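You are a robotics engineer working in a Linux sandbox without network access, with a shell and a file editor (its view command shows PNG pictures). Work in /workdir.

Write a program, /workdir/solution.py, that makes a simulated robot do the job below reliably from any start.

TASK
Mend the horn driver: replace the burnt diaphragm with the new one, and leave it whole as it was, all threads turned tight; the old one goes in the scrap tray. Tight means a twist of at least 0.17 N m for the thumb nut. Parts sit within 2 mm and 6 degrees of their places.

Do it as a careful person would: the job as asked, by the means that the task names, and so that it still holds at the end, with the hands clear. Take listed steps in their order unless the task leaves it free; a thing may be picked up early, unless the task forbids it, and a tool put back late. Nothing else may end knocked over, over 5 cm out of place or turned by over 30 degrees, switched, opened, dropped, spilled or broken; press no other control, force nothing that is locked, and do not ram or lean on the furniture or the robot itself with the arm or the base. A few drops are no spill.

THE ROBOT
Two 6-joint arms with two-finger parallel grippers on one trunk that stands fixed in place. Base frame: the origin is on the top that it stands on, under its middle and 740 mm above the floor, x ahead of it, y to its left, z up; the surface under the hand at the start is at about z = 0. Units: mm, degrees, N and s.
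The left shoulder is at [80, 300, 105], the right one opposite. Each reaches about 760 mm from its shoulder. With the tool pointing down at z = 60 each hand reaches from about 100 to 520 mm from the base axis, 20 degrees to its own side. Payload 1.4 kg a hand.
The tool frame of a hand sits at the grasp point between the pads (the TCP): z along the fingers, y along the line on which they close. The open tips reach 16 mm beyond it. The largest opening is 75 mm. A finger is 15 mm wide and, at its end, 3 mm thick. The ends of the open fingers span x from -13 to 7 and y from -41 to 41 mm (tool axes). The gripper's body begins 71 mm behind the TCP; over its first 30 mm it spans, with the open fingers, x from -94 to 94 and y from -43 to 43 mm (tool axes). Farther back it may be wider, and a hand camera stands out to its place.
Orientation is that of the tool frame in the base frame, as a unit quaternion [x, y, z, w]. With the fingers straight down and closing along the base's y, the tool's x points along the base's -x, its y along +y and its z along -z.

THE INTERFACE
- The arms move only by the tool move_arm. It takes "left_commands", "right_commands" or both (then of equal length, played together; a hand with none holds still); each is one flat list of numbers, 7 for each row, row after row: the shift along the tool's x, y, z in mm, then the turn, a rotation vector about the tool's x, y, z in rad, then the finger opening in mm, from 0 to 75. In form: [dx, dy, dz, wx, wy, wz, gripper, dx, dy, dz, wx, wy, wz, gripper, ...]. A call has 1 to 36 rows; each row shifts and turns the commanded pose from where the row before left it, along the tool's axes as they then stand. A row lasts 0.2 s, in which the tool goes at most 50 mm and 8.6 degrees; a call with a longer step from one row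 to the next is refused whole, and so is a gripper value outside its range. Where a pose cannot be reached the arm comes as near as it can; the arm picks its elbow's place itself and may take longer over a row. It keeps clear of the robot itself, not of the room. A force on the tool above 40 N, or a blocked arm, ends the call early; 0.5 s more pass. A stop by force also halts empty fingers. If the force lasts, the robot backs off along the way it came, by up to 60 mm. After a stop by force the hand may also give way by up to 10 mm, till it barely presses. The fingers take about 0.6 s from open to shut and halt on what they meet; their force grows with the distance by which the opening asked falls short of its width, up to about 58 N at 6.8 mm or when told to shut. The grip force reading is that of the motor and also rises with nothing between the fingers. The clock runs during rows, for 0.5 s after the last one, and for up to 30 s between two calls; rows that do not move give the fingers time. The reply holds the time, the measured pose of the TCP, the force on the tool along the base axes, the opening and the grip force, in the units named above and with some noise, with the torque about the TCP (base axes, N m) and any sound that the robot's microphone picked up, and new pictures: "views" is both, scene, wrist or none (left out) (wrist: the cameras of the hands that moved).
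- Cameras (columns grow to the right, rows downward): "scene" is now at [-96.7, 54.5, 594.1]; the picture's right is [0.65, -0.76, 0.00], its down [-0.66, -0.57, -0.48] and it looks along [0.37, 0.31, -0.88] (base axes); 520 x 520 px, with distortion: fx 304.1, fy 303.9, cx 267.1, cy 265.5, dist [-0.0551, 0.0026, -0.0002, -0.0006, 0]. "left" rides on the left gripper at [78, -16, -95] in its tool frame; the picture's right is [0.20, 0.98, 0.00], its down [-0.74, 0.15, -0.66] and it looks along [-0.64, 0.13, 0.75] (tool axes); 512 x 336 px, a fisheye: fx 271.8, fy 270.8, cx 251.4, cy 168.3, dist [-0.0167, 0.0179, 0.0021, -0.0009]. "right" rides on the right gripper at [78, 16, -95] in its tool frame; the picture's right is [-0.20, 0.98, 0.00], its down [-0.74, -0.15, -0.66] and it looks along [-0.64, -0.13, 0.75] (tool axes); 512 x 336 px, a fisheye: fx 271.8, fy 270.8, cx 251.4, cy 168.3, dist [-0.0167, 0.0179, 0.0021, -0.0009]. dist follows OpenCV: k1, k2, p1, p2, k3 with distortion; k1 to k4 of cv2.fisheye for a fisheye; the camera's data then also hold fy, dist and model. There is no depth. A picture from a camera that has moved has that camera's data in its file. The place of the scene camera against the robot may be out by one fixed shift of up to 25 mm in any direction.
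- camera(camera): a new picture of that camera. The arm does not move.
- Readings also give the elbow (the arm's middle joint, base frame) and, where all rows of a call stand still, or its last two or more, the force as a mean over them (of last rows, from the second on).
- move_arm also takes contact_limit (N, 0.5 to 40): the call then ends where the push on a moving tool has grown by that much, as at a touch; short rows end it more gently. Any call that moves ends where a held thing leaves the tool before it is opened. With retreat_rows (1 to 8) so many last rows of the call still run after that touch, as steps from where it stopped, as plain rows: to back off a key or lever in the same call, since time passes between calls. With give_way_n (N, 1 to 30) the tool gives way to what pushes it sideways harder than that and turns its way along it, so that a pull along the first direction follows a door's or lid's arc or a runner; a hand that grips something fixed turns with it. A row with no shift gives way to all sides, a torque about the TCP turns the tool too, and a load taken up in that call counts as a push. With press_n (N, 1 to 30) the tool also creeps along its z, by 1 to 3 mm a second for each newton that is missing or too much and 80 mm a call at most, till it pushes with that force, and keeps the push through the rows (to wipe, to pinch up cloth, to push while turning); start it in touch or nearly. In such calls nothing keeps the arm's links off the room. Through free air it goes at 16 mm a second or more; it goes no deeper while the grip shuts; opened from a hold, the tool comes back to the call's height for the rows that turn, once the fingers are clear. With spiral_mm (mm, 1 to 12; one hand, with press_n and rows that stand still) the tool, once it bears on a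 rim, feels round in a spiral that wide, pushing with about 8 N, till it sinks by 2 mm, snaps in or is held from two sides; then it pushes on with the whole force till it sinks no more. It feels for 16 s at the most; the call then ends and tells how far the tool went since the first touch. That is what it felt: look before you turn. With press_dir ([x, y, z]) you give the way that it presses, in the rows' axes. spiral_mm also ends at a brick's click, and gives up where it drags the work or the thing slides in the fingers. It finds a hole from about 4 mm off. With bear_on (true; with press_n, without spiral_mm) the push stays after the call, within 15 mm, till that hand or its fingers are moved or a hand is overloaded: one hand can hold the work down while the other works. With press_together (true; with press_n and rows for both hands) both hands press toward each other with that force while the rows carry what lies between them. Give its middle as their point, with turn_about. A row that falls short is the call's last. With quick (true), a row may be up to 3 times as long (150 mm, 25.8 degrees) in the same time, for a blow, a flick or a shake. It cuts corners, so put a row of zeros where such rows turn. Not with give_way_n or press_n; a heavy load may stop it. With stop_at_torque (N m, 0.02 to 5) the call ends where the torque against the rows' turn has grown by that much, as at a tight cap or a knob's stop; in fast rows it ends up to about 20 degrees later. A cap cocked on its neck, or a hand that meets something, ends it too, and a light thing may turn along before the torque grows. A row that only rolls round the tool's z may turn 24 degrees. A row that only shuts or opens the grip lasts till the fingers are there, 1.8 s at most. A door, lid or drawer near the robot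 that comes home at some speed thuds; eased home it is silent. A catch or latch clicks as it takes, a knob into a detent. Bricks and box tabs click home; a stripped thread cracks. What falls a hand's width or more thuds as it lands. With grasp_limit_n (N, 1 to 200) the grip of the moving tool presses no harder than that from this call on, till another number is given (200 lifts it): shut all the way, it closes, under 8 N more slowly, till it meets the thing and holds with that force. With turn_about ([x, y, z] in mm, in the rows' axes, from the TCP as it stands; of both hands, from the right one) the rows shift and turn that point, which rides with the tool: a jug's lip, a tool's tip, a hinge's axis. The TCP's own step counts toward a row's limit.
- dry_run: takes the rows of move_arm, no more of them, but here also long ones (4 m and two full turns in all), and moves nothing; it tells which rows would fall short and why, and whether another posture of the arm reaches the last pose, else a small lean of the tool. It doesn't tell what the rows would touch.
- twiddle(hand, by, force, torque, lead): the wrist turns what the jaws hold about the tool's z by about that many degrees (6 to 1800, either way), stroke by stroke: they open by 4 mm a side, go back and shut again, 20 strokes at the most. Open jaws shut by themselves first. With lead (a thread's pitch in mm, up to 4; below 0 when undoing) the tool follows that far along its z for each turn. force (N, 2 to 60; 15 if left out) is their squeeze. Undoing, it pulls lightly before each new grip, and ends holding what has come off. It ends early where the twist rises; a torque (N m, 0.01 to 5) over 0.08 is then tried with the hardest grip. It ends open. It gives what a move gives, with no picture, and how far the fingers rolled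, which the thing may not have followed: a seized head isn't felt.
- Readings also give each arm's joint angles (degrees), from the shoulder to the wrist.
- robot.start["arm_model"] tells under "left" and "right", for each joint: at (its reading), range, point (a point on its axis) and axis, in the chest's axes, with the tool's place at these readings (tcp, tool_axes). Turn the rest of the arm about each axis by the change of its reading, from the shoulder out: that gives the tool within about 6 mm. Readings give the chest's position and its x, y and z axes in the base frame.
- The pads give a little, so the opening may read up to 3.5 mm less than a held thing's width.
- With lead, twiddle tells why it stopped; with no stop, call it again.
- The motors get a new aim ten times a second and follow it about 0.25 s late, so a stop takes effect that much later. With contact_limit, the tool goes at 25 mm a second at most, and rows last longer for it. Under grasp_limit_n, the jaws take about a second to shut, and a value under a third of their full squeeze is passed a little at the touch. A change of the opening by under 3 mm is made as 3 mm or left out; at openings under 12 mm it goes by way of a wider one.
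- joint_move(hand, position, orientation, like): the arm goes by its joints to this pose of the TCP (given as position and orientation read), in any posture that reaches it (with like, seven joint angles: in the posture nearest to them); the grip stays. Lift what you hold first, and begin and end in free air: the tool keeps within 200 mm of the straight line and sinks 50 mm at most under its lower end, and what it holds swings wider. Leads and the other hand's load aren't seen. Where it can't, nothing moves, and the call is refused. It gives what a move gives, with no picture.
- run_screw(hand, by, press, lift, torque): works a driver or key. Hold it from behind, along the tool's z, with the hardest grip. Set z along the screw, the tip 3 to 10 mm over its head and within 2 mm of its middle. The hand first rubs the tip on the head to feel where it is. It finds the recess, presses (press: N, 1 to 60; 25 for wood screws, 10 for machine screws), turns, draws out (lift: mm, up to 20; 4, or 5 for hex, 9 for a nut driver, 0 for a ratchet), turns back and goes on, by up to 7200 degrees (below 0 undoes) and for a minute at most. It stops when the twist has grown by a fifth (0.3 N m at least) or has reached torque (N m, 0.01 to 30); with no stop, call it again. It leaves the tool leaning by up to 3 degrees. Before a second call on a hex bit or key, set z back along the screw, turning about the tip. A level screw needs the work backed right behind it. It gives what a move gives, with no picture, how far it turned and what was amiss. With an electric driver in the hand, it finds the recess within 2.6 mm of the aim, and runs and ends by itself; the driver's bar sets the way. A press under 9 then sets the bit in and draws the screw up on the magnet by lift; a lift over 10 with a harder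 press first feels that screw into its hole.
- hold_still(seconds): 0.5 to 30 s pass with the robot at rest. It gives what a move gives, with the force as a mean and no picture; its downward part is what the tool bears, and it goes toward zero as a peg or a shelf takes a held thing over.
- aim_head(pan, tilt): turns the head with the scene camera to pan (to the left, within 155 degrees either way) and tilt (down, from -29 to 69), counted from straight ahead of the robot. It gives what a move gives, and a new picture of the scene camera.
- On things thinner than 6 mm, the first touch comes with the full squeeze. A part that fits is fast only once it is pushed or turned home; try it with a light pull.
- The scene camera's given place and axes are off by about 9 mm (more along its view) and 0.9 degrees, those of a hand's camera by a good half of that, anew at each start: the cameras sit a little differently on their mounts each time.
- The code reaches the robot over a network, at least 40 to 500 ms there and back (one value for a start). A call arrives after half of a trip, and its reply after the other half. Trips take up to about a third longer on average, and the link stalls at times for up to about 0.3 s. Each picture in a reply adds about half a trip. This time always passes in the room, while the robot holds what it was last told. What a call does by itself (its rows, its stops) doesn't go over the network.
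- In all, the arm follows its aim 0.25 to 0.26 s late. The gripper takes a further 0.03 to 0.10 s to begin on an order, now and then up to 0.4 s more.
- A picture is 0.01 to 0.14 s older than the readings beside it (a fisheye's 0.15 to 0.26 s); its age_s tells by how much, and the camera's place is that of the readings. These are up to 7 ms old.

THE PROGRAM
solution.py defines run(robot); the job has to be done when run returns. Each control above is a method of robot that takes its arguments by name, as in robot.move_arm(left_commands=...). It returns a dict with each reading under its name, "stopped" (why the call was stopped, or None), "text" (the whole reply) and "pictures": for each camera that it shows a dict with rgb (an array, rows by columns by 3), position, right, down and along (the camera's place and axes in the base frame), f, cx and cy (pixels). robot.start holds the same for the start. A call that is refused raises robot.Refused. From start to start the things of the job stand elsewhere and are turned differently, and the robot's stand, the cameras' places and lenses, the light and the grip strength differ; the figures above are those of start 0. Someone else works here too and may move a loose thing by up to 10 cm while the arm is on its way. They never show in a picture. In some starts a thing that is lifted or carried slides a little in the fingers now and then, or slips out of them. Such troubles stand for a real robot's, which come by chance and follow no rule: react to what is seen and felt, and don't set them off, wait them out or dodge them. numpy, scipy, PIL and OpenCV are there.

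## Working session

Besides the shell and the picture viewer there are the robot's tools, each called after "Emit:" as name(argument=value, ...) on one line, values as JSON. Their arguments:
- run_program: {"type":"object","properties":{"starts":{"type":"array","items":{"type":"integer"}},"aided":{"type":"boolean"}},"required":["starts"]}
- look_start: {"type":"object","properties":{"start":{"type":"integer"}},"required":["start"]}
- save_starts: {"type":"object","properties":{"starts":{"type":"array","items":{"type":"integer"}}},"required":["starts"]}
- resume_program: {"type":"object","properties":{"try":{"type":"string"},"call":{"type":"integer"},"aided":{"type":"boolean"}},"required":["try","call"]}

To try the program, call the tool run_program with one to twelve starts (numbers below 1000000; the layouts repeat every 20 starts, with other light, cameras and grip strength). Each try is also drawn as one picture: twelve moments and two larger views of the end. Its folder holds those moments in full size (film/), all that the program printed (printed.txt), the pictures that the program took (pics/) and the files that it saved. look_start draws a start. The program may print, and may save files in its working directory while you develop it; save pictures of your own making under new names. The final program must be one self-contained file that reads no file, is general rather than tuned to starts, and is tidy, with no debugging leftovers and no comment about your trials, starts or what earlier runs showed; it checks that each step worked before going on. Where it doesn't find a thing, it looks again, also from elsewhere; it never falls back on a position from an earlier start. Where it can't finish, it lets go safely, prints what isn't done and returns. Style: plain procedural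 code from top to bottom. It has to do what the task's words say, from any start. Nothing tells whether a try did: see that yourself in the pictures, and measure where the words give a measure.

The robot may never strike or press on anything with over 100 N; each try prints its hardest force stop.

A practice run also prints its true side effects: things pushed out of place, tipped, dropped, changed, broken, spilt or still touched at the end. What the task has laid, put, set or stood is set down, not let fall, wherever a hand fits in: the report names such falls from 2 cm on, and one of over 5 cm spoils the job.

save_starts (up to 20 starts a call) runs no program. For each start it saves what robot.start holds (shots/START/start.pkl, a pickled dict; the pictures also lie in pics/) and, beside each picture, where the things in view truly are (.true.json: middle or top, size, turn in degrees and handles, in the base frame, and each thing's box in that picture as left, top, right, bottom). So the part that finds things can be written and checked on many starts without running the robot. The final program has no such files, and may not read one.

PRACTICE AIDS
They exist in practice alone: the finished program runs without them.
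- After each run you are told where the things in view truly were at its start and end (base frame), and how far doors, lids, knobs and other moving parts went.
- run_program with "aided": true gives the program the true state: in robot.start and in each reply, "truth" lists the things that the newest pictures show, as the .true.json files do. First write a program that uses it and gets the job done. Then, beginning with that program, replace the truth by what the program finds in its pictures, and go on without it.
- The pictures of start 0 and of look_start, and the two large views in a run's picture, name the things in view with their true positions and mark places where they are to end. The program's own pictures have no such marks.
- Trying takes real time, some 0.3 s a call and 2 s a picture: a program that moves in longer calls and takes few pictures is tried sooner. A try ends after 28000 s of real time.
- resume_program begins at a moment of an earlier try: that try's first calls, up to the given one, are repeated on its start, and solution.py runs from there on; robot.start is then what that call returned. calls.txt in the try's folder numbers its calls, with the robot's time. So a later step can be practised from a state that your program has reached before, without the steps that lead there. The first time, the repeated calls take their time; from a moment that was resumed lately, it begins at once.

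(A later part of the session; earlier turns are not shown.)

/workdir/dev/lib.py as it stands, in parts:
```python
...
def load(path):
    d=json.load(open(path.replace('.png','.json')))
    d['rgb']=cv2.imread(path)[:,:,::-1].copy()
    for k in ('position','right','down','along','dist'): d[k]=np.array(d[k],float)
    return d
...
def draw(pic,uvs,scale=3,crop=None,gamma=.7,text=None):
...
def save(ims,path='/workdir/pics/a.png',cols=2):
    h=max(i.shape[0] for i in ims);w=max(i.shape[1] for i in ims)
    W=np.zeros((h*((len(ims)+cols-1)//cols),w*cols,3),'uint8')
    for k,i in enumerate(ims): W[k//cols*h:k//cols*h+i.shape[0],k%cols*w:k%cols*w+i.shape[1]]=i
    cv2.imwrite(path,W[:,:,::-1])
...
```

```bash
cd /workdir; cat src/f_handle.py
```

```text
# ---------------------------------------------------------------- picking up and putting down

def hand_points(arm, opening):
    """Points on the fingers, on the gripper's body and on the camera's line of sight, in the tool's frame."""
    fingers = [(x, side * (opening / 2 + y), z)
               for z, back, thick in ((15, -7, 3), (0, -18, 5), (-15, -30, 8), (-30, -43, 13), (-45, -56, 20))
               for x in np.linspace(back, 8, 4) for y in (0, thick) for side in (1, -1)]
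    body = [(x, y, -71) for x in np.linspace(-94, 94, 9) for y in (-43, 0, 43)]
    return np.vstack([fingers, body, np.linspace([12, 0, 5], arm['mount'][:3, 3], 12)])


def clearance(things, points):
    """How near these points come to any of the things."""
    nearest = 99.0
    for shape, pose in things:
        local = apply(inv(pose), points)
        for x, y, r, _, high, _ in shape:
            nearest = min(nearest, np.maximum(np.hypot(local[:, 0] - x, local[:, 1] - y) - r, local[:, 2] - high).min())
    return nearest


def best_turn(job, arm, part, pose, hold, angles):
    """The part's pose, turned about its axis so that the hand that holds it there is freest."""
    things, points = standing(job, part), hand_points(arm, part['opening'])

    def cost(turned):
        hand = turned @ inv(hold)
        there = apply(hand, points)
        slant = abs(hand[2, 1]) * 200 + max(0, 4 - there[:, 2].min()) * 20
        return 8 * max(0, 12 - clearance(things, there)) + 0.3 * abs(twist(arm, hand)) + slant

    for turned in sorted((pose @ about_z(angle) for angle in angles), key=cost):
        if reaches(arm, turned @ inv(hold)) and abs(twist(arm, turned @ inv(hold))) < 95:
            return turned
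    raise Mishap('the hand cannot reach the %s' % part['name'])


def take_hold(arm, part, pose):
    set_grip(arm, 0, part['force'])
    if abs(reading(arm, 'width') - 2 * part['radius'] + 1) > 3 or reading(arm, 'finger_force') < 3:
        raise Mishap('the fingers missed the %s' % part['name'])
    hold = inv(tool(arm)) @ pose
    hold[1, 3] = 0
    arm.update(held=part, hold=hold)
    part.update(pose=pose, fitted=False)


def grasp(job, arm, part):
    """Take a part from its seat or from where it lies, and lift it."""
    def where():
        pose = pose_of(job, part)
        return pose if lean(pose) > 5 else levelled(pose)

    hold, angles = inv(frame([0, 0, part['hold']], DOWN)), range(0, 360, 15)
    if part['symmetry']:
        angles = [angle for angle in angles if abs(twist(arm, job['driver'] @ about_z(angle) @ inv(hold))) < 95]
    grip = inv(where()) @ best_turn(job, arm, part, where(), hold, angles) @ inv(hold)
    arm['grip'] = part['opening']
    go_over(job, arm, (where() @ frame([0, 0, 30]) @ grip)[:3, 3], yaw_of(where() @ grip))
    for height, within in ((45, 6), (24, 3), (0, 1.5)):
        above = where() @ frame([0, 0, height]) @ grip
        if above[2, 3] < tool(arm)[2, 3]:
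            move(arm, above, within, contact_limit=None if height else TOUCH)
        if part['fitted']:
            see_driver(job)
        else:
            see_part(job, arm, part)
    move(arm, where() @ grip, 1.5, 3, contact_limit=TOUCH)
    take_hold(arm, part, pose_of(job, part))
    see_held(arm, picture(arm))
    rise(arm)


def free_spot(job, part, near, arms):
    """A pose on the bare board, close to near, with room for the part and in reach of these arms."""
    grid, bare = job['board']
    free = bare.copy()
    for shape, pose in standing(job, part):
        for x, y, r, _, _, _ in shape:
            free[np.linalg.norm(grid - apply(pose, [x, y, 0])[:2], axis=2) < r + 4] = 0
    room = 3 * cv2.distanceTransform(free, cv2.DIST_L2, 5)
    height = np.min([np.interp(np.linalg.norm(grid - arm['base'], axis=2), RADII, arm['ceilings'], 0, 0) for arm in arms], 0)
    cost = np.linalg.norm(grid - near[:2], axis=2) + (TRAVEL_Z - height) + 1e4 * ((height < 85) | (free == 0))
    options = []
    for angle in range(0, part['symmetry'] or 1, 30):
        spare = room - part['radius'] - 24
        for x, y, r, _, _, _ in part['shape']:
            u, v = np.round(apply(about_z(angle), [x, y, 0])[:2] / 3).astype(int)
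            spare = np.minimum(spare, np.roll(room, (-v, -u), (0, 1)) - r - 12)
        (cell, merit), = peaks(8 * np.minimum(spare, 0) - cost, 1, 1)
        options.append((merit, angle, cell))
    merit, angle, cell = max(options)
    if merit < -1e4:
        raise Mishap('there is no room for the %s' % part['name'])
    return frame([*grid[cell], BOARD_Z]) @ about_z(angle)


def let_go(arm):
    part = arm['held']
    part['pose'] = levelled(tool(arm) @ arm['hold'])
    play(arm, [[0, 0, -2.5, 0, 0, 0]])
    arm['held'] = None
    set_grip(arm, part['opening'] - 4)


def put_down(arm, pose):
    """Stand the held part at pose. Where it doesn't meet the ground at that height, lift it again."""
    move(arm, raised(pose, 14) @ inv(arm['hold']), 3)
    see_held(arm, picture(arm))
    move(arm, raised(pose, 8) @ inv(arm['hold']), 2.5, 3)
    level = 5 if arm['offsets'].any() else 9
    landed = abs(lower(arm, pose @ inv(arm['hold']), 2, level + 1)) < level
    if landed:
        let_go(arm)
    else:
        rise(arm)
    return landed


def set_aside(job, arm, arms=None):
    """Stand the held part on a free place of the board."""
    part = arm['held']
    for _ in range(4):
        spot = part.pop('spot', None)
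        if spot is None:
            spot = free_spot(job, part, (tool(arm) if arms is None else job['driver'])[:3, 3], arms or [arm])
        spot = best_turn(job, arm, part, spot, arm['hold'], range(0, 360, part['symmetry'] or 15))
        goal = spot @ inv(arm['hold'])
        go_over(job, arm, goal[:3, 3], yaw_of(goal))
        if put_down(arm, spot):
            see_part(job, arm, part)
            rise(arm)
            return
        grid, bare = job['board']
        bare[np.linalg.norm(grid - spot[:2, 3], axis=2) < 20] = 0
    raise Mishap('no place was found for the %s' % part['name'])


def within_reach(job, part):
    """Find a loose part; where only the other hand reaches it, that hand passes it on over the board."""
    for _ in range(3):
        arm = locate(job, part)
        if arm is job['arm']:
            return
        grasp(job, arm, part)
        set_aside(job, arm, job['arms'])
    raise Mishap('the %s stays out of reach' % part['name'])


def pick_up(job, part):
    arm = job['arm']
    if arm['held'] is part:
        return
    if not part['fitted']:
        within_reach(job, part)
    grasp(job, arm, part)


def lay_in_tray(job):
    arm = job['arm']
    for _ in range(5):
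        if job['tray'] is None:
            find_tray(job)
        place = job['tray']
        go_over(job, arm, place)
        for height in (None, 75, 40):
            if height:
                spot = best_turn(job, arm, arm['held'], frame([*place[:2], TRAY['floor']]), arm['hold'], range(0, 360, 15))
                move(arm, raised(spot, min(height, ceiling(arm, place) - 45)) @ inv(arm['hold']), 3)
            pic = picture(arm)
            job['tray'] = tray_in(pic, camera(arm), place, 180)
            if job['tray'] is None or norm(job['tray'] - place) > 30:
                break
            place = job['tray'] if height != 40 else place
        else:
            if put_down(arm, frame([*place[:2], TRAY['floor']], spot[:3, :3])):
                rise(arm)
                return
    raise Mishap('the burnt diaphragm could not be laid in the tray')


def slide_in(job, part, goal):
    """Slide the held part towards its seat, bearing lightly on the rim, until it sinks in."""
    arm, sunk = job['arm'], False
    asked = tool(arm)[:2, 3]
    for shift in np.repeat(SHIFTS, 4, 0):
        here = tool(arm)[:3, 3]
        way = goal()[:2, 3] + shift - here[:2]
        step = np.r_[way * np.clip(2 * norm(way), 1, 3) / max(norm(way), 0.4),
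                     np.clip(reading(arm, 'wrist_force')[2] - 5, -2, 1)]
        see_driver(job, rows=rows_along(arm, [frame(here + step, goal()[:3, :3])]))
        asked = asked + step[:2]
        sunk = tool(arm)[2, 3] - goal()[2, 3] < part['lead'] - min(3, part['lead'] / 2)
        if sunk or norm(asked - here[:2]) > 35:
            break
    play(arm, rows_along(arm, [frame([*0.5 * (tool(arm)[:2, 3] - asked), 0]) @ tool(arm)]))
    return sunk


def bring_to_seat(job, part, wrist):
    """Bring the held part down into its seat; tells whether it got there. A nut is first set down
    beside its thread, since the height of that touch tells best how far it is from the camera."""
    arm, nut = job['arm'], part['name'] == NUT['name']
    place = (job['driver'] @ part['seat'])[:3, 3]
    angle = heading(arm, place) + wrist - yaw_of(job['driver'] @ part['seat'] @ inv(arm['hold']))

    def goal():
        return job['driver'] @ part['seat'] @ about_z(0 if part['symmetry'] else angle) @ inv(arm['hold'])

    aside = frame([0, 3 * nut, 0])
    go_over(job, arm, goal()[:3, 3], yaw_of(goal()))
    see_driver(job)
    for height, within in ((14, 3), (7, 1.5)):
        move(arm, raised(goal(), part['lead'] + height) @ aside, within)
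        see_driver(job)
    height = lower(arm, goal() @ aside, part['lead'], 5)
    if height < 3 and not nut:
        return True
    see_driver(job)
    error = tool(arm)[2, 3] - goal()[2, 3] - part['lead']
    if abs(error) > 5:
        return False
    sight = apply(arm['hold'], [0, 0, part['top']]) - arm['mount'][:3, 3]
    arm['hold'] = frame(sight / sight[2] * error * (not part['symmetry'])) @ arm['hold']
    return slide_in(job, part, goal) and (nut or lower(arm, goal(), part['lead'], 5) < 3)


def fit_part(job, part):
    """Put the diaphragm or the cap in its seat, and see that it sits there."""
    pick_up(job, part)
    if not any(bring_to_seat(job, part, 0) for _ in range(2)):
        raise Mishap('the %s does not go into its seat' % part['name'])
    let_go(job['arm'])
    part['fitted'] = True
    move(job['arm'], raised(tool(job['arm']), 20), 6)
    off = see_seated(job, part, [2, 2, 2, 3, 3, 3])
    if norm(apply(off, [0, 0, part['top']]) - [0, 0, part['top']]) > 4 or lean(off) > 5:
        part.update(pose=pose_of(job, part) @ off, fitted=False)
        raise Mishap('the %s sits badly' % part['name'])
```

```bash
cd /workdir; cat src/g_nuts.py src/z_main.py
```

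```text
# ---------------------------------------------------------------- the thumb nuts
# The wrist turns them stroke by stroke, at a height where the finger tips clear the cap's hub.

TURN_Z = 105.5
SWING = 105.0


def arc(job, nut, start, end):
    """Poses of the tool round a nut, from one twist of the wrist to another."""
    place = [*(job['driver'] @ nut['seat'])[:2, 3], TURN_Z]
    twists = np.linspace(start, end, math.ceil(abs(end - start) / 23.5) + 1)
    return [upright(place, heading(job['arm'], place) + angle) for angle in twists]


def reach_round(job, nut, wrist):
    """Bring the open fingers down round a nut that is on its stud."""
    arm = job['arm']
    goal = arc(job, nut, wrist, wrist)[0]
    arm['grip'] = 38
    go_over(job, arm, goal[:3, 3], yaw_of(goal))
    see_driver(job)
    move(arm, raised(goal, 20), 2)
    measure_height(job, nut)
    move(arm, goal, 2, contact_limit=TOUCH)


def measure_height(job, nut):
    nut['seat'][2, 3] += see_seated(job, nut, [0.5, 0.5, 3, 0.5, 0.5, 0.1])[2, 3]
    nut['seat'][2, 3] = np.clip(nut['seat'][2, 3], HOME_Z, FREE_Z)


def swing_to(job, nut, wrist):
    """Open the fingers and turn them round the nut, without it."""
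    arm = job['arm']
    arm['grip'] = 38
    for _ in range(3):
        poses = arc(job, nut, twist(arm, tool(arm)), wrist)
        if abs(twist(arm, tool(arm)) - wrist) < 8:
            move(arm, poses[-1], 2, 3)
            return
        rows = rows_along(arm, poses[1:], 50, 25, arm['meant'])
        if play(arm, still(1) + rows, quick=True, stop_at_torque=0.3):
            see_driver(job)
            move(arm, arc(job, nut, twist(arm, tool(arm)), wrist)[0], 2, 3)
    raise Mishap('the fingers catch on something round the nut')


def stroke(job, nut, way, opening, limit):
    """Grip the nut and turn it, up (way 1) or down (-1). Tells whether the twist rose to the limit."""
    arm = job['arm']
    poses = arc(job, nut, -way * SWING, way * SWING)
    arm['grip'] = opening
    stopped = play(arm, still(1) + rows_along(arm, poses[1:], 50, 25), quick=True, stop_at_torque=limit)
    if reading(arm, 'finger_force') < 5 or reading(arm, 'width') < 20.5:
        raise Mishap('the fingers missed the nut')
    arm['meant'] = None if stopped else poses[-1]
    nut['seat'][2, 3] += (twist(arm, tool(arm)) + way * SWING) / THREAD * (FREE_Z - HOME_Z)
    return stopped


def comes_off(arm):
    """Pull lightly on the gripped nut; where it holds, ease off again."""
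    before = tool(arm)[2, 3]
    for pull in (15, 5, 5, 5, 5):
        play(arm, [[0, 0, -pull / 2, 0, 0, 0]] * 2)
        if reading(arm, 'wrist_force')[2] < -6.5:
            break
        if tool(arm)[2, 3] - before > 6:
            return True
    play(arm, [[0, 0, 0.6 * abs(reading(arm, 'wrist_force')[2]), 0, 0, 0]] * 2)
    return False


def unscrew(job, nut):
    arm = job['arm']
    reach_round(job, nut, -SWING)
    for count in range(24):
        swing_to(job, nut, -SWING)
        if count in (0, 2, 7) or count > 12:
            measure_height(job, nut)
            swing_to(job, nut, -SWING)
        near_home = nut['seat'][2, 3] < HOME_Z + 0.5
        last = nut['seat'][2, 3] > FREE_Z - 0.55
        stroke(job, nut, 1, 0 if near_home else 19 if last else 21, 0.7)
        if last:
            hold = inv(tool(arm)) @ job['driver'] @ frame([*nut['seat'][:2, 3], FREE_Z])
            hold[1, 3] = 0
            if comes_off(arm):
                arm.update(held=nut, hold=hold)
                nut.update(fitted=False, pose=tool(arm) @ hold)
                nut['seat'][2, 3] = FREE_Z
                see_held(arm, picture(arm))
                rise(arm)
                return
    raise Mishap('a thumb nut does not come off')


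def start_thread(job, nut):
    """Set the nut on its stud and turn it until a light pull shows that it has caught."""
    arm = job['arm']
    pick_up(job, nut)
    nut['seat'][2, 3] = FREE_Z
    for _ in range(3):
        bring_to_seat(job, nut, SWING)
        axis = frame((tool(arm) @ arm['hold'])[:3, 3])
        poses = [axis @ about_z(-angle) @ inv(axis) @ tool(arm) for angle in np.linspace(0, 2 * SWING, 16)[1:]]
        play(arm, rows_along(arm, poses, 50, 25), quick=True, stop_at_torque=0.25)
        if not comes_off(arm):
            arm['held'], nut['fitted'] = None, True
            nut['seat'][2, 3] -= 0.5
            set_grip(arm, 38)
            return
    raise Mishap('a thumb nut does not catch its thread')


def twist_felt(arm, count, idle=0.0):
    """Turn on in small steps until the twist is well over what counts as tight; gives the twists."""
    twists = []
    while len(twists) < count and (len(twists) < 2 or np.mean(twists[-2:]) < TIGHT + 0.1):
        play(arm, [[0, 0, 0, 0, 0, math.radians(4)]])
        twists.append(reading(arm, 'wrist_torque')[2] - idle)
    return twists


def run_down(job, nut):
    """Turn a nut, with the fingers round it, down to its seat."""
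    for count in range(20):
        swing_to(job, nut, SWING)
        if count in (0, 5):
            measure_height(job, nut)
            swing_to(job, nut, SWING)
        if stroke(job, nut, -1, 20, 0.14) or nut['seat'][2, 3] < HOME_Z - 0.6:
            swing_to(job, nut, 50)
            measure_height(job, nut)
            if nut['seat'][2, 3] < HOME_Z + 1.3:
                return
    raise Mishap('a thumb nut does not go down its stud')


def screw_on(job, nut, wrist=SWING):
    if nut['fitted']:
        reach_round(job, nut, wrist)
    else:
        start_thread(job, nut)
    if nut['seat'][2, 3] > HOME_Z + 1.3:
        run_down(job, nut)


def tighten(job, nut):
    """Turn on until the nut bears the twist, over and above the wrist's own friction."""
    arm = job['arm']
    screw_on(job, nut, 50)
    for _ in range(3):
        idle = np.mean(twist_felt(arm, 4)[1:])
        set_grip(arm, 0)
        twists = twist_felt(arm, 14, idle)
        set_grip(arm, 38)
        if np.mean(twists[-2:] if len(twists) < 14 else twists[-6:]) > TIGHT + 0.04:
            return
        run_down(job, nut)
    raise Mishap('a thumb nut does not get tight')


# ---------------------------------------------------------------- the job

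def lay_out(job, part):
    """Have the new diaphragm within reach, and keep a place on the board for the cap."""
    within_reach(job, part)
    cap = job['cap']
    cap['spot'] = free_spot(job, cap, job['driver'][:3, 3], [job['arm']])


def take_off(job, part):
    if part['fitted'] and part['name'] == NUT['name']:
        unscrew(job, part)
    else:
        pick_up(job, part)
    set_aside(job, job['arm'])


def scrap(job, part):
    if job['tray'] is None:
        find_tray(job)
    pick_up(job, part)
    lay_in_tray(job)


def back_off(job):
    for arm in job['arms']:
        try:
            if not arm['held'] and arm['grip'] < 30:
                set_grip(arm, min(75, max(reading(arm, 'width') + 14, 38)))
            rise(arm)
            if arm['held'] and arm is not job['arm']:
                set_aside(job, arm, job['arms'])
        except Mishap:
            continue


def attempt(job, step, part):
    """Do a step; after a mishap back off, look again and go on from there."""
    for _ in range(5):
        try:
            if not job['driver seen']:
                find_driver(job)
            step(job, part)
            return True
        except (Mishap, job['robot'].Refused) as mishap:
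            print('Trying again:', mishap)
            back_off(job)
    return False


def finish(job):
    """Stand down whatever is still held and take the hands away."""
    for arm in job['arms']:
        try:
            if arm['held']:
                set_aside(job, arm)
            rise(arm)
            go_home(arm)
        except (Mishap, job['robot'].Refused) as mishap:
            print('The %s hand is not clear: %s' % (arm['name'], mishap))


def run(robot):
    job = new_job(robot)
    nuts = list(enumerate(job['nuts'], 1))
    steps = ([('find the driver and the new diaphragm', lay_out, job['new'])]
             + [('take off thumb nut %d' % number, take_off, nut) for number, nut in nuts]
             + [('take off the back cap', take_off, job['cap']),
                ('lay the burnt diaphragm in the scrap tray', scrap, job['burnt']),
                ('fit the new diaphragm', fit_part, job['new']),
                ('fit the back cap', fit_part, job['cap'])]
             + [('screw on thumb nut %d' % number, screw_on, nut) for number, nut in nuts[::-1]]
             + [('tighten thumb nut %d' % number, tighten, nut) for number, nut in nuts])
    while steps and attempt(job, *steps[0][1:]):
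        steps.pop(0)
    finish(job)
    print('Not done: ' + '; '.join(name for name, _, _ in steps) if steps else 'The horn driver is mended.')
```

```bash
cd /workdir; cat dev/build.sh dev/sum.sh dev/log.sh dev/sub.py dev/show.py; cat dev/dbg.py; cat dev/lib.py; ls runs | tail -30; nproc
```

```text
#!/bin/bash
# usage: build.sh clean | build.sh [RUN CALL [experiment.py]]
cd /workdir
if [ "$1" = clean ]; then cat src/[a-z]_*.py > solution.py
else cat src/[a-z]_*.py $3 dev/dbg.py > solution.py
  if [ -n "$1" ]; then echo "RESUME=('$1',$2)" >> solution.py; else echo "RESUME=None" >> solution.py; fi
fi
python3 -m py_compile solution.py
#!/bin/bash
# usage: sum.sh RUNNUMBER : one short block per start
for d in /workdir/runs/$1_*; do echo "== $(basename $d) $(tail -1 $d/log.txt | cut -c1-30) slides $(grep -c 'slide_in.*True' $d/log.txt)/$(grep -c 'slide_in' $d/log.txt) twists $(grep 'twist_felt 14' $d/log.txt | sed 's/.*, \(.*\), \(.*\)\]/\1,\2/' | tr '\n' ' ')"
grep -E "PRINT Try|PRINT Not|PRINT The .* hand|!! |Traceback" $d/log.txt | sed 's/PRINT Trying again: //; s/stopped in row [0-9]* (\([lr]\)[a-z]* hand):/\1/; s/; the commanded pose is now the measured one//; s/|.*//' | cut -c1-90 | head -${2:-8}; done
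#!/bin/bash
# usage: log.sh RUN [from to]  (high-level lines; with from/to all lines of those calls)
f=/workdir/runs/$1/log.txt
if [ -z "$2" ]; then grep -v "^\[[0-9]*\]   " $f | cut -c1-${W:-170}; else awk -F'[][]' -v a=$2 -v b=$3 '$2>=a && $2<=b' $f | sed 's/, /,/g' | cut -c1-${W:-190}; fi
def sub(f,a,b):
    f='/workdir/src/'+f;s=open(f).read(); assert s.count(a)==1,(f,a,s.count(a)); open(f,'w').write(s.replace(a,b))
exec(open('/workdir/dev/lib.py').read())
# show.py run call,call,... [scale] [crop] [cols]
a=sys.argv[1:];F=pickle.load(open(f'/workdir/runs/{a[0]}/fits.pkl','rb'))
calls=[int(c) for c in a[1].split(',')] if a[1]!='all' else sorted(F)
sc=float(a[2]) if len(a)>2 else 1.5
crop=[int(v) for v in a[3].split(',')] if len(a)>3 and a[3]!='-' else None
ims=[]
for c in calls:
    c=min(F,key=lambda k:abs(k-c));pic,fits=F[c]
    cols=[(0,255,0),(255,255,0),(0,255,255),(255,0,255),(255,128,0)]
    ims.append(draw(pic,[(over(pic,f[0],f[2],f[4]),cols[i%5]) for i,f in enumerate(fits)] if not os.environ.get('RAW') else [],sc,crop,text='%d: '%c+' '.join('%.2f'%f[3] for f in fits)))
save(ims,cols=int(a[4]) if len(a)>4 else 2)

# ======== DEBUG APPENDIX ========
import os as _os, pickle as _pickle, time as _time, traceback as _tb, copy as _copy, zlib as _zlib
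_LOG=open('log.txt','w'); _N=[0]; _PICS={}; _SEEN=set(); _T0=_time.time(); _JOB=[None]; _STATES={}; _TRUE={}
def say(*a):
    _LOG.write('[%d] '%_N[0]+' '.join(str(np.round(x,2).tolist()) if isinstance(x,(np.ndarray,float,np.floating)) else str(x) for x in a)+'\n'); _LOG.flush()
class _Rob:
    def __init__(s,r): s._r=r; s.start=r.start; s.Refused=r.Refused; s.truth={}
    def __getattr__(s,n):
        if n.startswith('__'): raise AttributeError(n)
        f=getattr(s._r,n)
        def g(*a,**k):
            r=f(*a,**k)
            if n=='dry_run': return r
            _N[0]+=1
            h='right' if 'right_commands' in k or k.get('hand')=='right' else 'left'
            o={a:b for a,b in k.items() if 'commands' not in a}
            extra=[l for l in r['text'].split('\n') if l and not l.startswith(('left_','right_','chest','head','time_s','left joints','right joints'))]
            c=np.array(k.get(h+'_commands',[0]*7)).reshape(-1,7)
            say('  .',n[:4],h[0],len(c),np.round(c[:,:3].sum(0),1),int(np.degrees(c[:,5].sum())),'g%d'%c[-1,6],' '.join('%s=%s'%(a[:5],b) for a,b in o.items()),'t',r.get('time_s'),r.get(h+'_position'),'F',r.get(h+'_wrist_force'),'M',r.get(h+'_wrist_torque'),'w',r.get(h+'_width'),r.get(h+'_finger_force'),'j',(r.get(h+'_joint angles') or [0]*7)[4::2],r['stopped'] or '',' | '.join(extra)[:400])
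            if any(w in ' '.join(extra).lower() for w in ('sound','thud','crack','heard')) or (r['stopped'] and 'torque' not in r['stopped']): say('!!',r['stopped'],' | '.join(extra)[:300])
            if c[-1,6]==0 and n=='move_arm' and r[h+'_finger_force']<3 and r[h+'_width']>15: say('!! DIP',r[h+'_width'],r[h+'_finger_force'],'t',r['time_s'])
            for p in r.get('pictures',{}).values():
                p['call']=_N[0];_PICS.setdefault(_N[0],[p,[]])
            if r.get('truth'):
                s.truth=r['truth']
                now={'%s %d,%d,%d t%s y%d'%(t['name'][:8],*t['centre'],t.get('tilt'),t.get('yaw')) for t in r['truth'] if any(w in t['name'] for w in ('nut','cap','diaph','magnet')) or t['name']=='scrap tray'}
                if now-_SEEN: say('  truth',sorted(now-_SEEN))
                _SEEN.clear(); _SEEN.update(now)
            return r
        return g
_fit=fit
def fit(pic,shape,guess,slack,search=0,covers=(),pivot=(0,0,0),spin=0):
    pose,q=_fit(pic,shape,guess,slack,search,covers,pivot,spin)
    e=_PICS.setdefault(pic.get('call',0),[None,[]]);e[0]={k:v for k,v in pic.items() if k not in('tone','edges')};e[1].append((shape,guess,pose,q,list(covers),slack,search,pivot,spin))
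    d=inv(guess)@pose
    say('  fit n=%d'%len(shape),'q',q,'d',np.round(apply(d,pivot)-pivot,1),np.round(turn_of(d[:3,:3]),1))
    return pose,q
def _brief(x):
    if isinstance(x,dict): return x.get('name','') if 'name' in x else ''
    if isinstance(x,np.ndarray) and x.shape==(4,4): return '%s/%s'%(np.round(x[:3,3],1).tolist(),int(min(lean(x),180-lean(x))))
    if isinstance(x,(np.ndarray,float,np.floating)): return np.round(x,2).tolist()
    if isinstance(x,(list,tuple)): return [_brief(v) for v in x][:16]
    return getattr(x,'__name__',x)
def _trace(name,after=None):
    f=globals().get(name)
    if not f: return
    def g(*a,**k):
        if name=='attempt':
            job=a[0];_JOB[0]=job;r=job['robot'];job['robot']=None
            for arm in job['arms']: arm['robot']=None;arm['reply']={k:v for k,v in arm['reply'].items() if k!='pictures'}
            _STATES[_N[0]]=(_pickle.dumps(job),len(_STATES)+_SKIP[1]);job['robot']=r
            for arm in job['arms']: arm['robot']=r
            say('==== STEP',a[1].__name__,a[2]['name'])
        try: r=f(*a,**k)
        except Mishap as m: say('<'+name,'MISHAP',m); raise
        say('<'+name,*[b for b in map(_brief,a[1:3]) if b not in('',)],'->',_brief(r),*(after(*a) if after else []))
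        return r
    globals()[name]=g
_SKIP=[0,0]
for _n in ('attempt','find_driver','locate','part_in','free_spot','put_down','bring_to_seat','tighten','twist_felt','comes_off','tray_in','see_seated','lower','stand_up','turn_over','slide_in'): _trace(_n)
_trace('calibrate',lambda arm:[arm['name'],arm['calibrated'],arm['mount'][:3,3]])
_trace('measure_height',lambda job,nut:[nut['seat'][2,3]])
_trace('take_hold',lambda arm,*a:[arm['hold'][:3,3],'tcp',tool(arm)[:3,3]])
_trace('let_go',lambda arm:[arm['hold'][:3,3],'tcp',tool(arm)[:3,3]])
_held=see_held
def see_held(arm,pic):
    h=arm['hold'];r=_held(arm,pic)
    if r and (gap(h,arm['hold'])[0]>.6 or gap(h,arm['hold'])[1]>1.5): say('hold',_brief(arm['hold']))
    return r
_sd=see_driver
def see_driver(job,*a,**k):
    r=_sd(job,*a,**k);arm=job['arm']
    if arm['held']:
        rel=inv(job['driver']@arm['held']['seat'])@tool(arm)@arm['hold'];say('  rel',np.round(rel[:3,3],1),'Fz',reading(arm,'wrist_force')[2],'tilt %.1f'%lean(rel),'yaw %.1f'%turn_of(rel[:3,:3])[2])
    return r
_print=print
def print(*a): say('PRINT',*a);_print(' '.join(map(str,a))[:70])
_run=run
def run(robot):
    try:
        rob=_Rob(robot)
        if RESUME:
            global new_job,attempt
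            blob,k=_pickle.load(open('/workdir/runs/%s/states.pkl'%RESUME[0],'rb'))[RESUME[1]];job=_pickle.loads(blob);job['robot']=rob;_N[0]=RESUME[1];_SKIP[:]=k,k
            for arm in job['arms']: arm['robot']=rob
            new_job=lambda r:job;_att=attempt
            def attempt(*a):
                if _SKIP[0]: _SKIP[0]-=1;return True
                return _att(*a)
            if 'experiment' in globals(): return experiment(job)
        _run(rob)
    except Exception: _print(_tb.format_exc()[-900:]); say(_tb.format_exc())
    finally:
        say('real time',_time.time()-_T0);_pickle.dump(_STATES,open('states.pkl','wb'))
        for e in _PICS.values():
            e[0]={k:v for k,v in e[0].items() if k not in('tone','edges')}
        _pickle.dump(_PICS,open('fits.pkl','wb'))
import glob,pickle,json,sys,os
for f in sorted(glob.glob('/workdir/src/[a-x]_*.py')): exec(open(f).read())
def load(path):
    d=json.load(open(path.replace('.png','.json')))
    d['rgb']=cv2.imread(path)[:,:,::-1].copy()
    for k in ('position','right','down','along','dist'): d[k]=np.array(d[k],float)
    return d
def nominal(hand):
    s=1 if hand=='left' else -1
    R=np.array([[s*.2031,.9791,0],[-.7383,s*.1532,-.6569],[-.6432,s*.1334,.754]]).T
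    return frame([78,-16*s,-95.5],Rotation.from_matrix(R).as_matrix())
def draw(pic,uvs,scale=3,crop=None,gamma=.7,text=None):
    im=(255*(pic['rgb']/255.)**gamma).astype('uint8')
    im=cv2.resize(im,None,fx=scale,fy=scale,interpolation=cv2.INTER_CUBIC)
    for uv,col in uvs:
        for u,v in np.asarray(uv).reshape(-1,2):
            if abs(u)<2000 and abs(v)<2000: cv2.circle(im,(int(((u+.5)*scale-.5)*8),int(((v+.5)*scale-.5)*8)),6,col,-1,cv2.LINE_AA,3)
    if crop: im=np.ascontiguousarray(im[int(crop[1]*scale):int(crop[3]*scale),int(crop[0]*scale):int(crop[2]*scale)])
    if text: cv2.putText(im,text,(4,14),0,.5,(255,255,0),1,cv2.LINE_AA)
    return im
def save(ims,path='/workdir/pics/a.png',cols=2):
    h=max(i.shape[0] for i in ims);w=max(i.shape[1] for i in ims)
    W=np.zeros((h*((len(ims)+cols-1)//cols),w*cols,3),'uint8')
    for k,i in enumerate(ims): W[k//cols*h:k//cols*h+i.shape[0],k%cols*w:k%cols*w+i.shape[1]]=i
    cv2.imwrite(path,W[:,:,::-1])
def over(pic,shape,pose,covers=()): return project(pic,apply(pose,visible_outline(pic,shape,pose,covers)[0]))
def ba(data,mk,G,keys,iters=4,reach=2):
    """data: list of [pic, pose, covers]; refine geometry G[keys] and the poses."""
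    from scipy.optimize import least_squares
    for it in range(iters):
        ms=[]
        for pic,pose,covers in data:
            sh=mk(G);eye=inv(pose)[:3,3];P,Tn=outline(sh,eye)
            ok=in_sight(pic,apply(pose,P))&~behind_drums(P,eye,sh,-.3)
            for cover,where in covers: ok&=~behind_drums(apply(inv(where)@pose,P),inv(where)[:3,3],cover,1.5)
            # numeric derivative of points by geometry, through drum ids
            ids=np.concatenate([[k]*len(outline([d],eye)[0]) for k,d in enumerate(sh) if d[5].strip('s') or (d[5] and math.hypot(eye[0]-d[0],eye[1]-d[1])>1.5*d[2])])
            P,Tn,ids=P[ok],Tn[ok],ids[ok];uv,n=pixels_and_normals(pic,pose,P,Tn);off,st=nearest_edges(pic,uv,n,reach)
            D=np.array([d[:5] for d in sh],float)[ids];u=(P[:,:2]-D[:,:2])/D[:,2:3];t=(P[:,2]-D[:,3])/(D[:,4]-D[:,3])
            ms.append((ids,u,t,uv+off[:,None]*n,n,np.clip(st/12,0,1)))
        def f(x):
            g=dict(G);g.update(zip(keys,x));A=np.array([d[:5] for d in mk(g)],float);out=[]
            for i,(d,(ids,u,t,q,n,w)) in enumerate(zip(data,ms)):
                D=A[ids];P=np.c_[D[:,:2]+u*D[:,2:3],D[:,3]+t*(D[:,4]-D[:,3])]
                out.append(w*((project(d[0],apply(nudged(d[1],x[len(keys)+6*i:][:6],np.zeros(3)),P))-q)*n).sum(1))
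            return np.r_[np.concatenate(out),.05*x[len(keys):]]
        s=least_squares(f,np.r_[[G[k] for k in keys],np.zeros(6*len(data))],loss='cauchy',f_scale=.4,max_nfev=12)
        G.update(zip(keys,s.x));print({k:round(float(G[k]),2) for k in keys},round(np.median(np.abs(s.fun)),3))
        for i,d in enumerate(data): d[1]=nudged(d[1],s.x[len(keys)+6*i:][:6],np.zeros(3))
005_start0
005_start2
005_start4
005_start6
006_start4
007_start4
008_start4
009_start4
010_start4
011_start4
012_start4
013_start1
013_start4
014_start4
015_start0
015_start1
015_start2
015_start4
015_start7
016_start2
017_start2
018_start0
018_start12
018_start13
018_start3
018_start5
018_start6
018_start8
018_start9
019_start8
2
```

```bash
cd /workdir; dev/sum.sh 018 3; grep -n "tray_in" runs/018_start3/log.txt | head; grep -n "tray_in" runs/018_start0/log.txt | head; grep "find_driver" runs/018_start3/log.txt; cat dev/t7.py
```

```text
== 018_start0 [601] real time 1417.95 slides 3/3 twists 0.31,0.32 0.04,0.04 0.25,0.33 0.28,0.3 
== 018_start12 [646] real time 1688.91 slides 3/4 twists 0.06,0.01 0.25,0.34 0.0,0.05 [627] <twist_felt 14 0.02 -> [0.32, 0.36] [642] <twist_felt 14 0.04 -> [0.29, 0.36] 
== 018_start13 [447] real time 870.69 slides 0/0 twists 
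[299] the burnt diaphragm could not be laid in the tray
[332] the burnt diaphragm could not be laid in the tray
[363] the burnt diaphragm could not be laid in the tray
== 018_start3 [477] real time 813.39 slides 0/0 twists 
[307] the burnt diaphragm could not be laid in the tray
[361] the burnt diaphragm could not be laid in the tray
[410] the burnt diaphragm could not be laid in the tray
== 018_start5 [565] real time 1407.53 slides 3/3 twists [530] <twist_felt 14 0.03 -> [0.26, 0.33] [545] <twist_felt 14 0.03 -> [0.24, 0.37] 0.23,0.33 
== 018_start6 [351] real time 717.9 slides 0/0 twists 
[273] the burnt diaphragm could not be laid in the tray
[288] the burnt diaphragm could not be laid in the tray
[303] the burnt diaphragm could not be laid in the tray
== 018_start8 [112] real time 113.79 slides 0/0 twists 
[32] the fingers missed the new diaphragm
[51] !! r the held thing left the tool stopped in row 1 (right hand): the held thing left 
[51] !! DIP 15.6 1.1 t 62.7
== 018_start9 [567] real time 1306.84 slides 3/3 twists 0.29,0.36 [544] <twist_felt 14 0.02 -> [0.26, 0.28] 0.2,0.36 
492:[255] <tray_in [-62.1, 0.9, 605.7]/36 [300.0, 0.0, 0.0] -> None
496:[258] <tray_in [-80.2, 36.4, 598.9]/31 [300.0, 0.0, 0.0] -> None
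500:[260] <tray_in [-69.8, -23.3, 598.9]/31 [300.0, 0.0, 0.0] -> None
503:[262] <tray_in [-119.6, 72.6, 598.9]/31 [300.0, 0.0, 0.0] -> None
507:[264] <tray_in [-100.0, -75.8, 598.9]/31 [300.0, 0.0, 0.0] -> [272.0, 272.0, 36.0]
528:[277] <tray_in [189.9, 269.8, 231.6]/41 [272.0, 272.0, 36.0] -> None
530:[278] <tray_in [-100.0, -75.8, 598.9]/31 [300.0, 0.0, 0.0] -> [272.0, 272.0, 36.0]
534:[280] <tray_in [184.1, 269.4, 232.8]/40 [272.0, 272.0, 36.0] -> None
536:[281] <tray_in [-100.0, -75.8, 598.9]/31 [300.0, 0.0, 0.0] -> [269.0, 272.0, 36.0]
540:[283] <tray_in [181.5, 268.9, 233.4]/40 [269.0, 272.0, 36.0] -> [248.0, 263.0, 36.0]
401:[196] <tray_in [-99.0, 61.9, 594.1]/28 [300.0, 0.0, 0.0] -> None
404:[198] <tray_in [-85.2, 51.8, 598.9]/32 [300.0, 0.0, 0.0] -> None
407:[200] <tray_in [-74.6, -8.1, 598.9]/32 [300.0, 0.0, 0.0] -> [239.0, 452.0, 36.0]
430:[214] <tray_in [187.0, 382.3, 236.7]/41 [239.0, 452.0, 36.0] -> [254.0, 458.0, 36.0]
438:[218] <tray_in [210.5, 389.0, 214.5]/41 [254.0, 458.0, 36.0] -> [257.0, 458.0, 36.0]
443:[220] <tray_in [211.6, 387.0, 181.5]/41 [257.0, 458.0, 36.0] -> [260.0, 461.0, 36.0]
[8] <find_driver -> None
exec(open('/workdir/dev/lib.py').read())
import time,types
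ims=[]
st=pickle.load(open('/workdir/shots/0/start.pkl','rb'));t0=time.time();arm=new_arm(types.SimpleNamespace(start=st),'left');(dict(zip(RADII.tolist(),np.array(arm['ceilings']).tolist())),arm['base'],time.time()-t0,arm['model']['range'].tolist())
for s in range(20):
    p=load(f'/workdir/shots/{s}/pics/000_scene.png');C=camera_pose(p)
    T={t['name']:t for t in json.load(open(f'/workdir/shots/{s}/pics/000_scene.true.json'))['things']}
    out=[s];t0=time.time()
    for name,part,z in (('new diaphragm',NEW,16),('horn driver magnet',CAP,68)):
        tr=np.array(T[name]['centre'][:2]);c=circles(p,C,part,z,[250,50],450)
        out.append([int(norm(k[:2]-tr)) for k in c])
    D=frame([*c[0][:2],0]);sh=MAGNET+moved(CAP['shape'],0,0,68)+sum((moved(NUT['shape'],x,y,73) for x,y in STUDS),[])
    P,q=fit(p,sh,inv(C)@D@about_z(37),[4,4,15,1,1,3],0,pivot=(0,0,80),spin=60);P=C@P
    t=tray_in(p,C,[250,50],500)
    print(*out,end='; ')
    if s in(0,1,5,8,9,13,17,19):
        D=levelled(P);D[2,3]=0;g,v,seen=plan_view(p,C,D[:3,3],300,16,3);im=(255*(np.clip((v/16)**2,0,255)/255)**.7).astype('uint8')
        g,b=bare_board(p,C,D,sh);im[b>0,1]+=40;im=cv2.resize(im,None,fx=2,fy=2)
        ims.append(im.transpose(1,0,2)[::-1,::-1].copy())
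save(ims,cols=4)
```

View /workdir/start0/pics/000_scene.png

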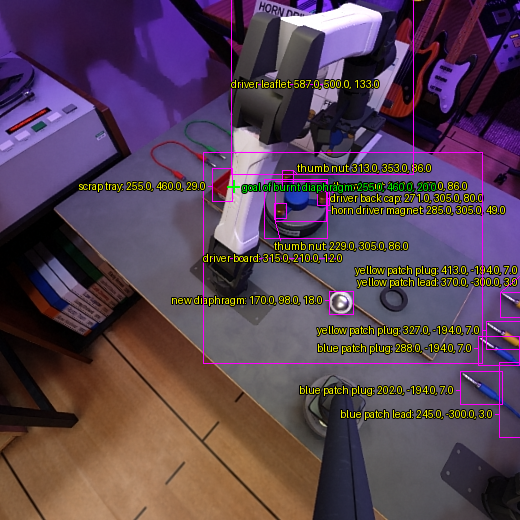

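```bash
cd /workdir; cat > dev/t20.py <<'E'
exec(open('/workdir/dev/lib.py').read())
ims=[]
for s in range(20):
    p=load(f'/workdir/shots/{s}/pics/000_left.png')
    ims.append(draw(p,[],.6,text=str(s)))
save(ims,cols=5)
E
python3 dev/t20.py; python3 dev/show.py 018_start3 6,277 1 - 2 ; cp pics/a.png pics/b.png; python3 dev/t20.py
```

```text
(no output)
```

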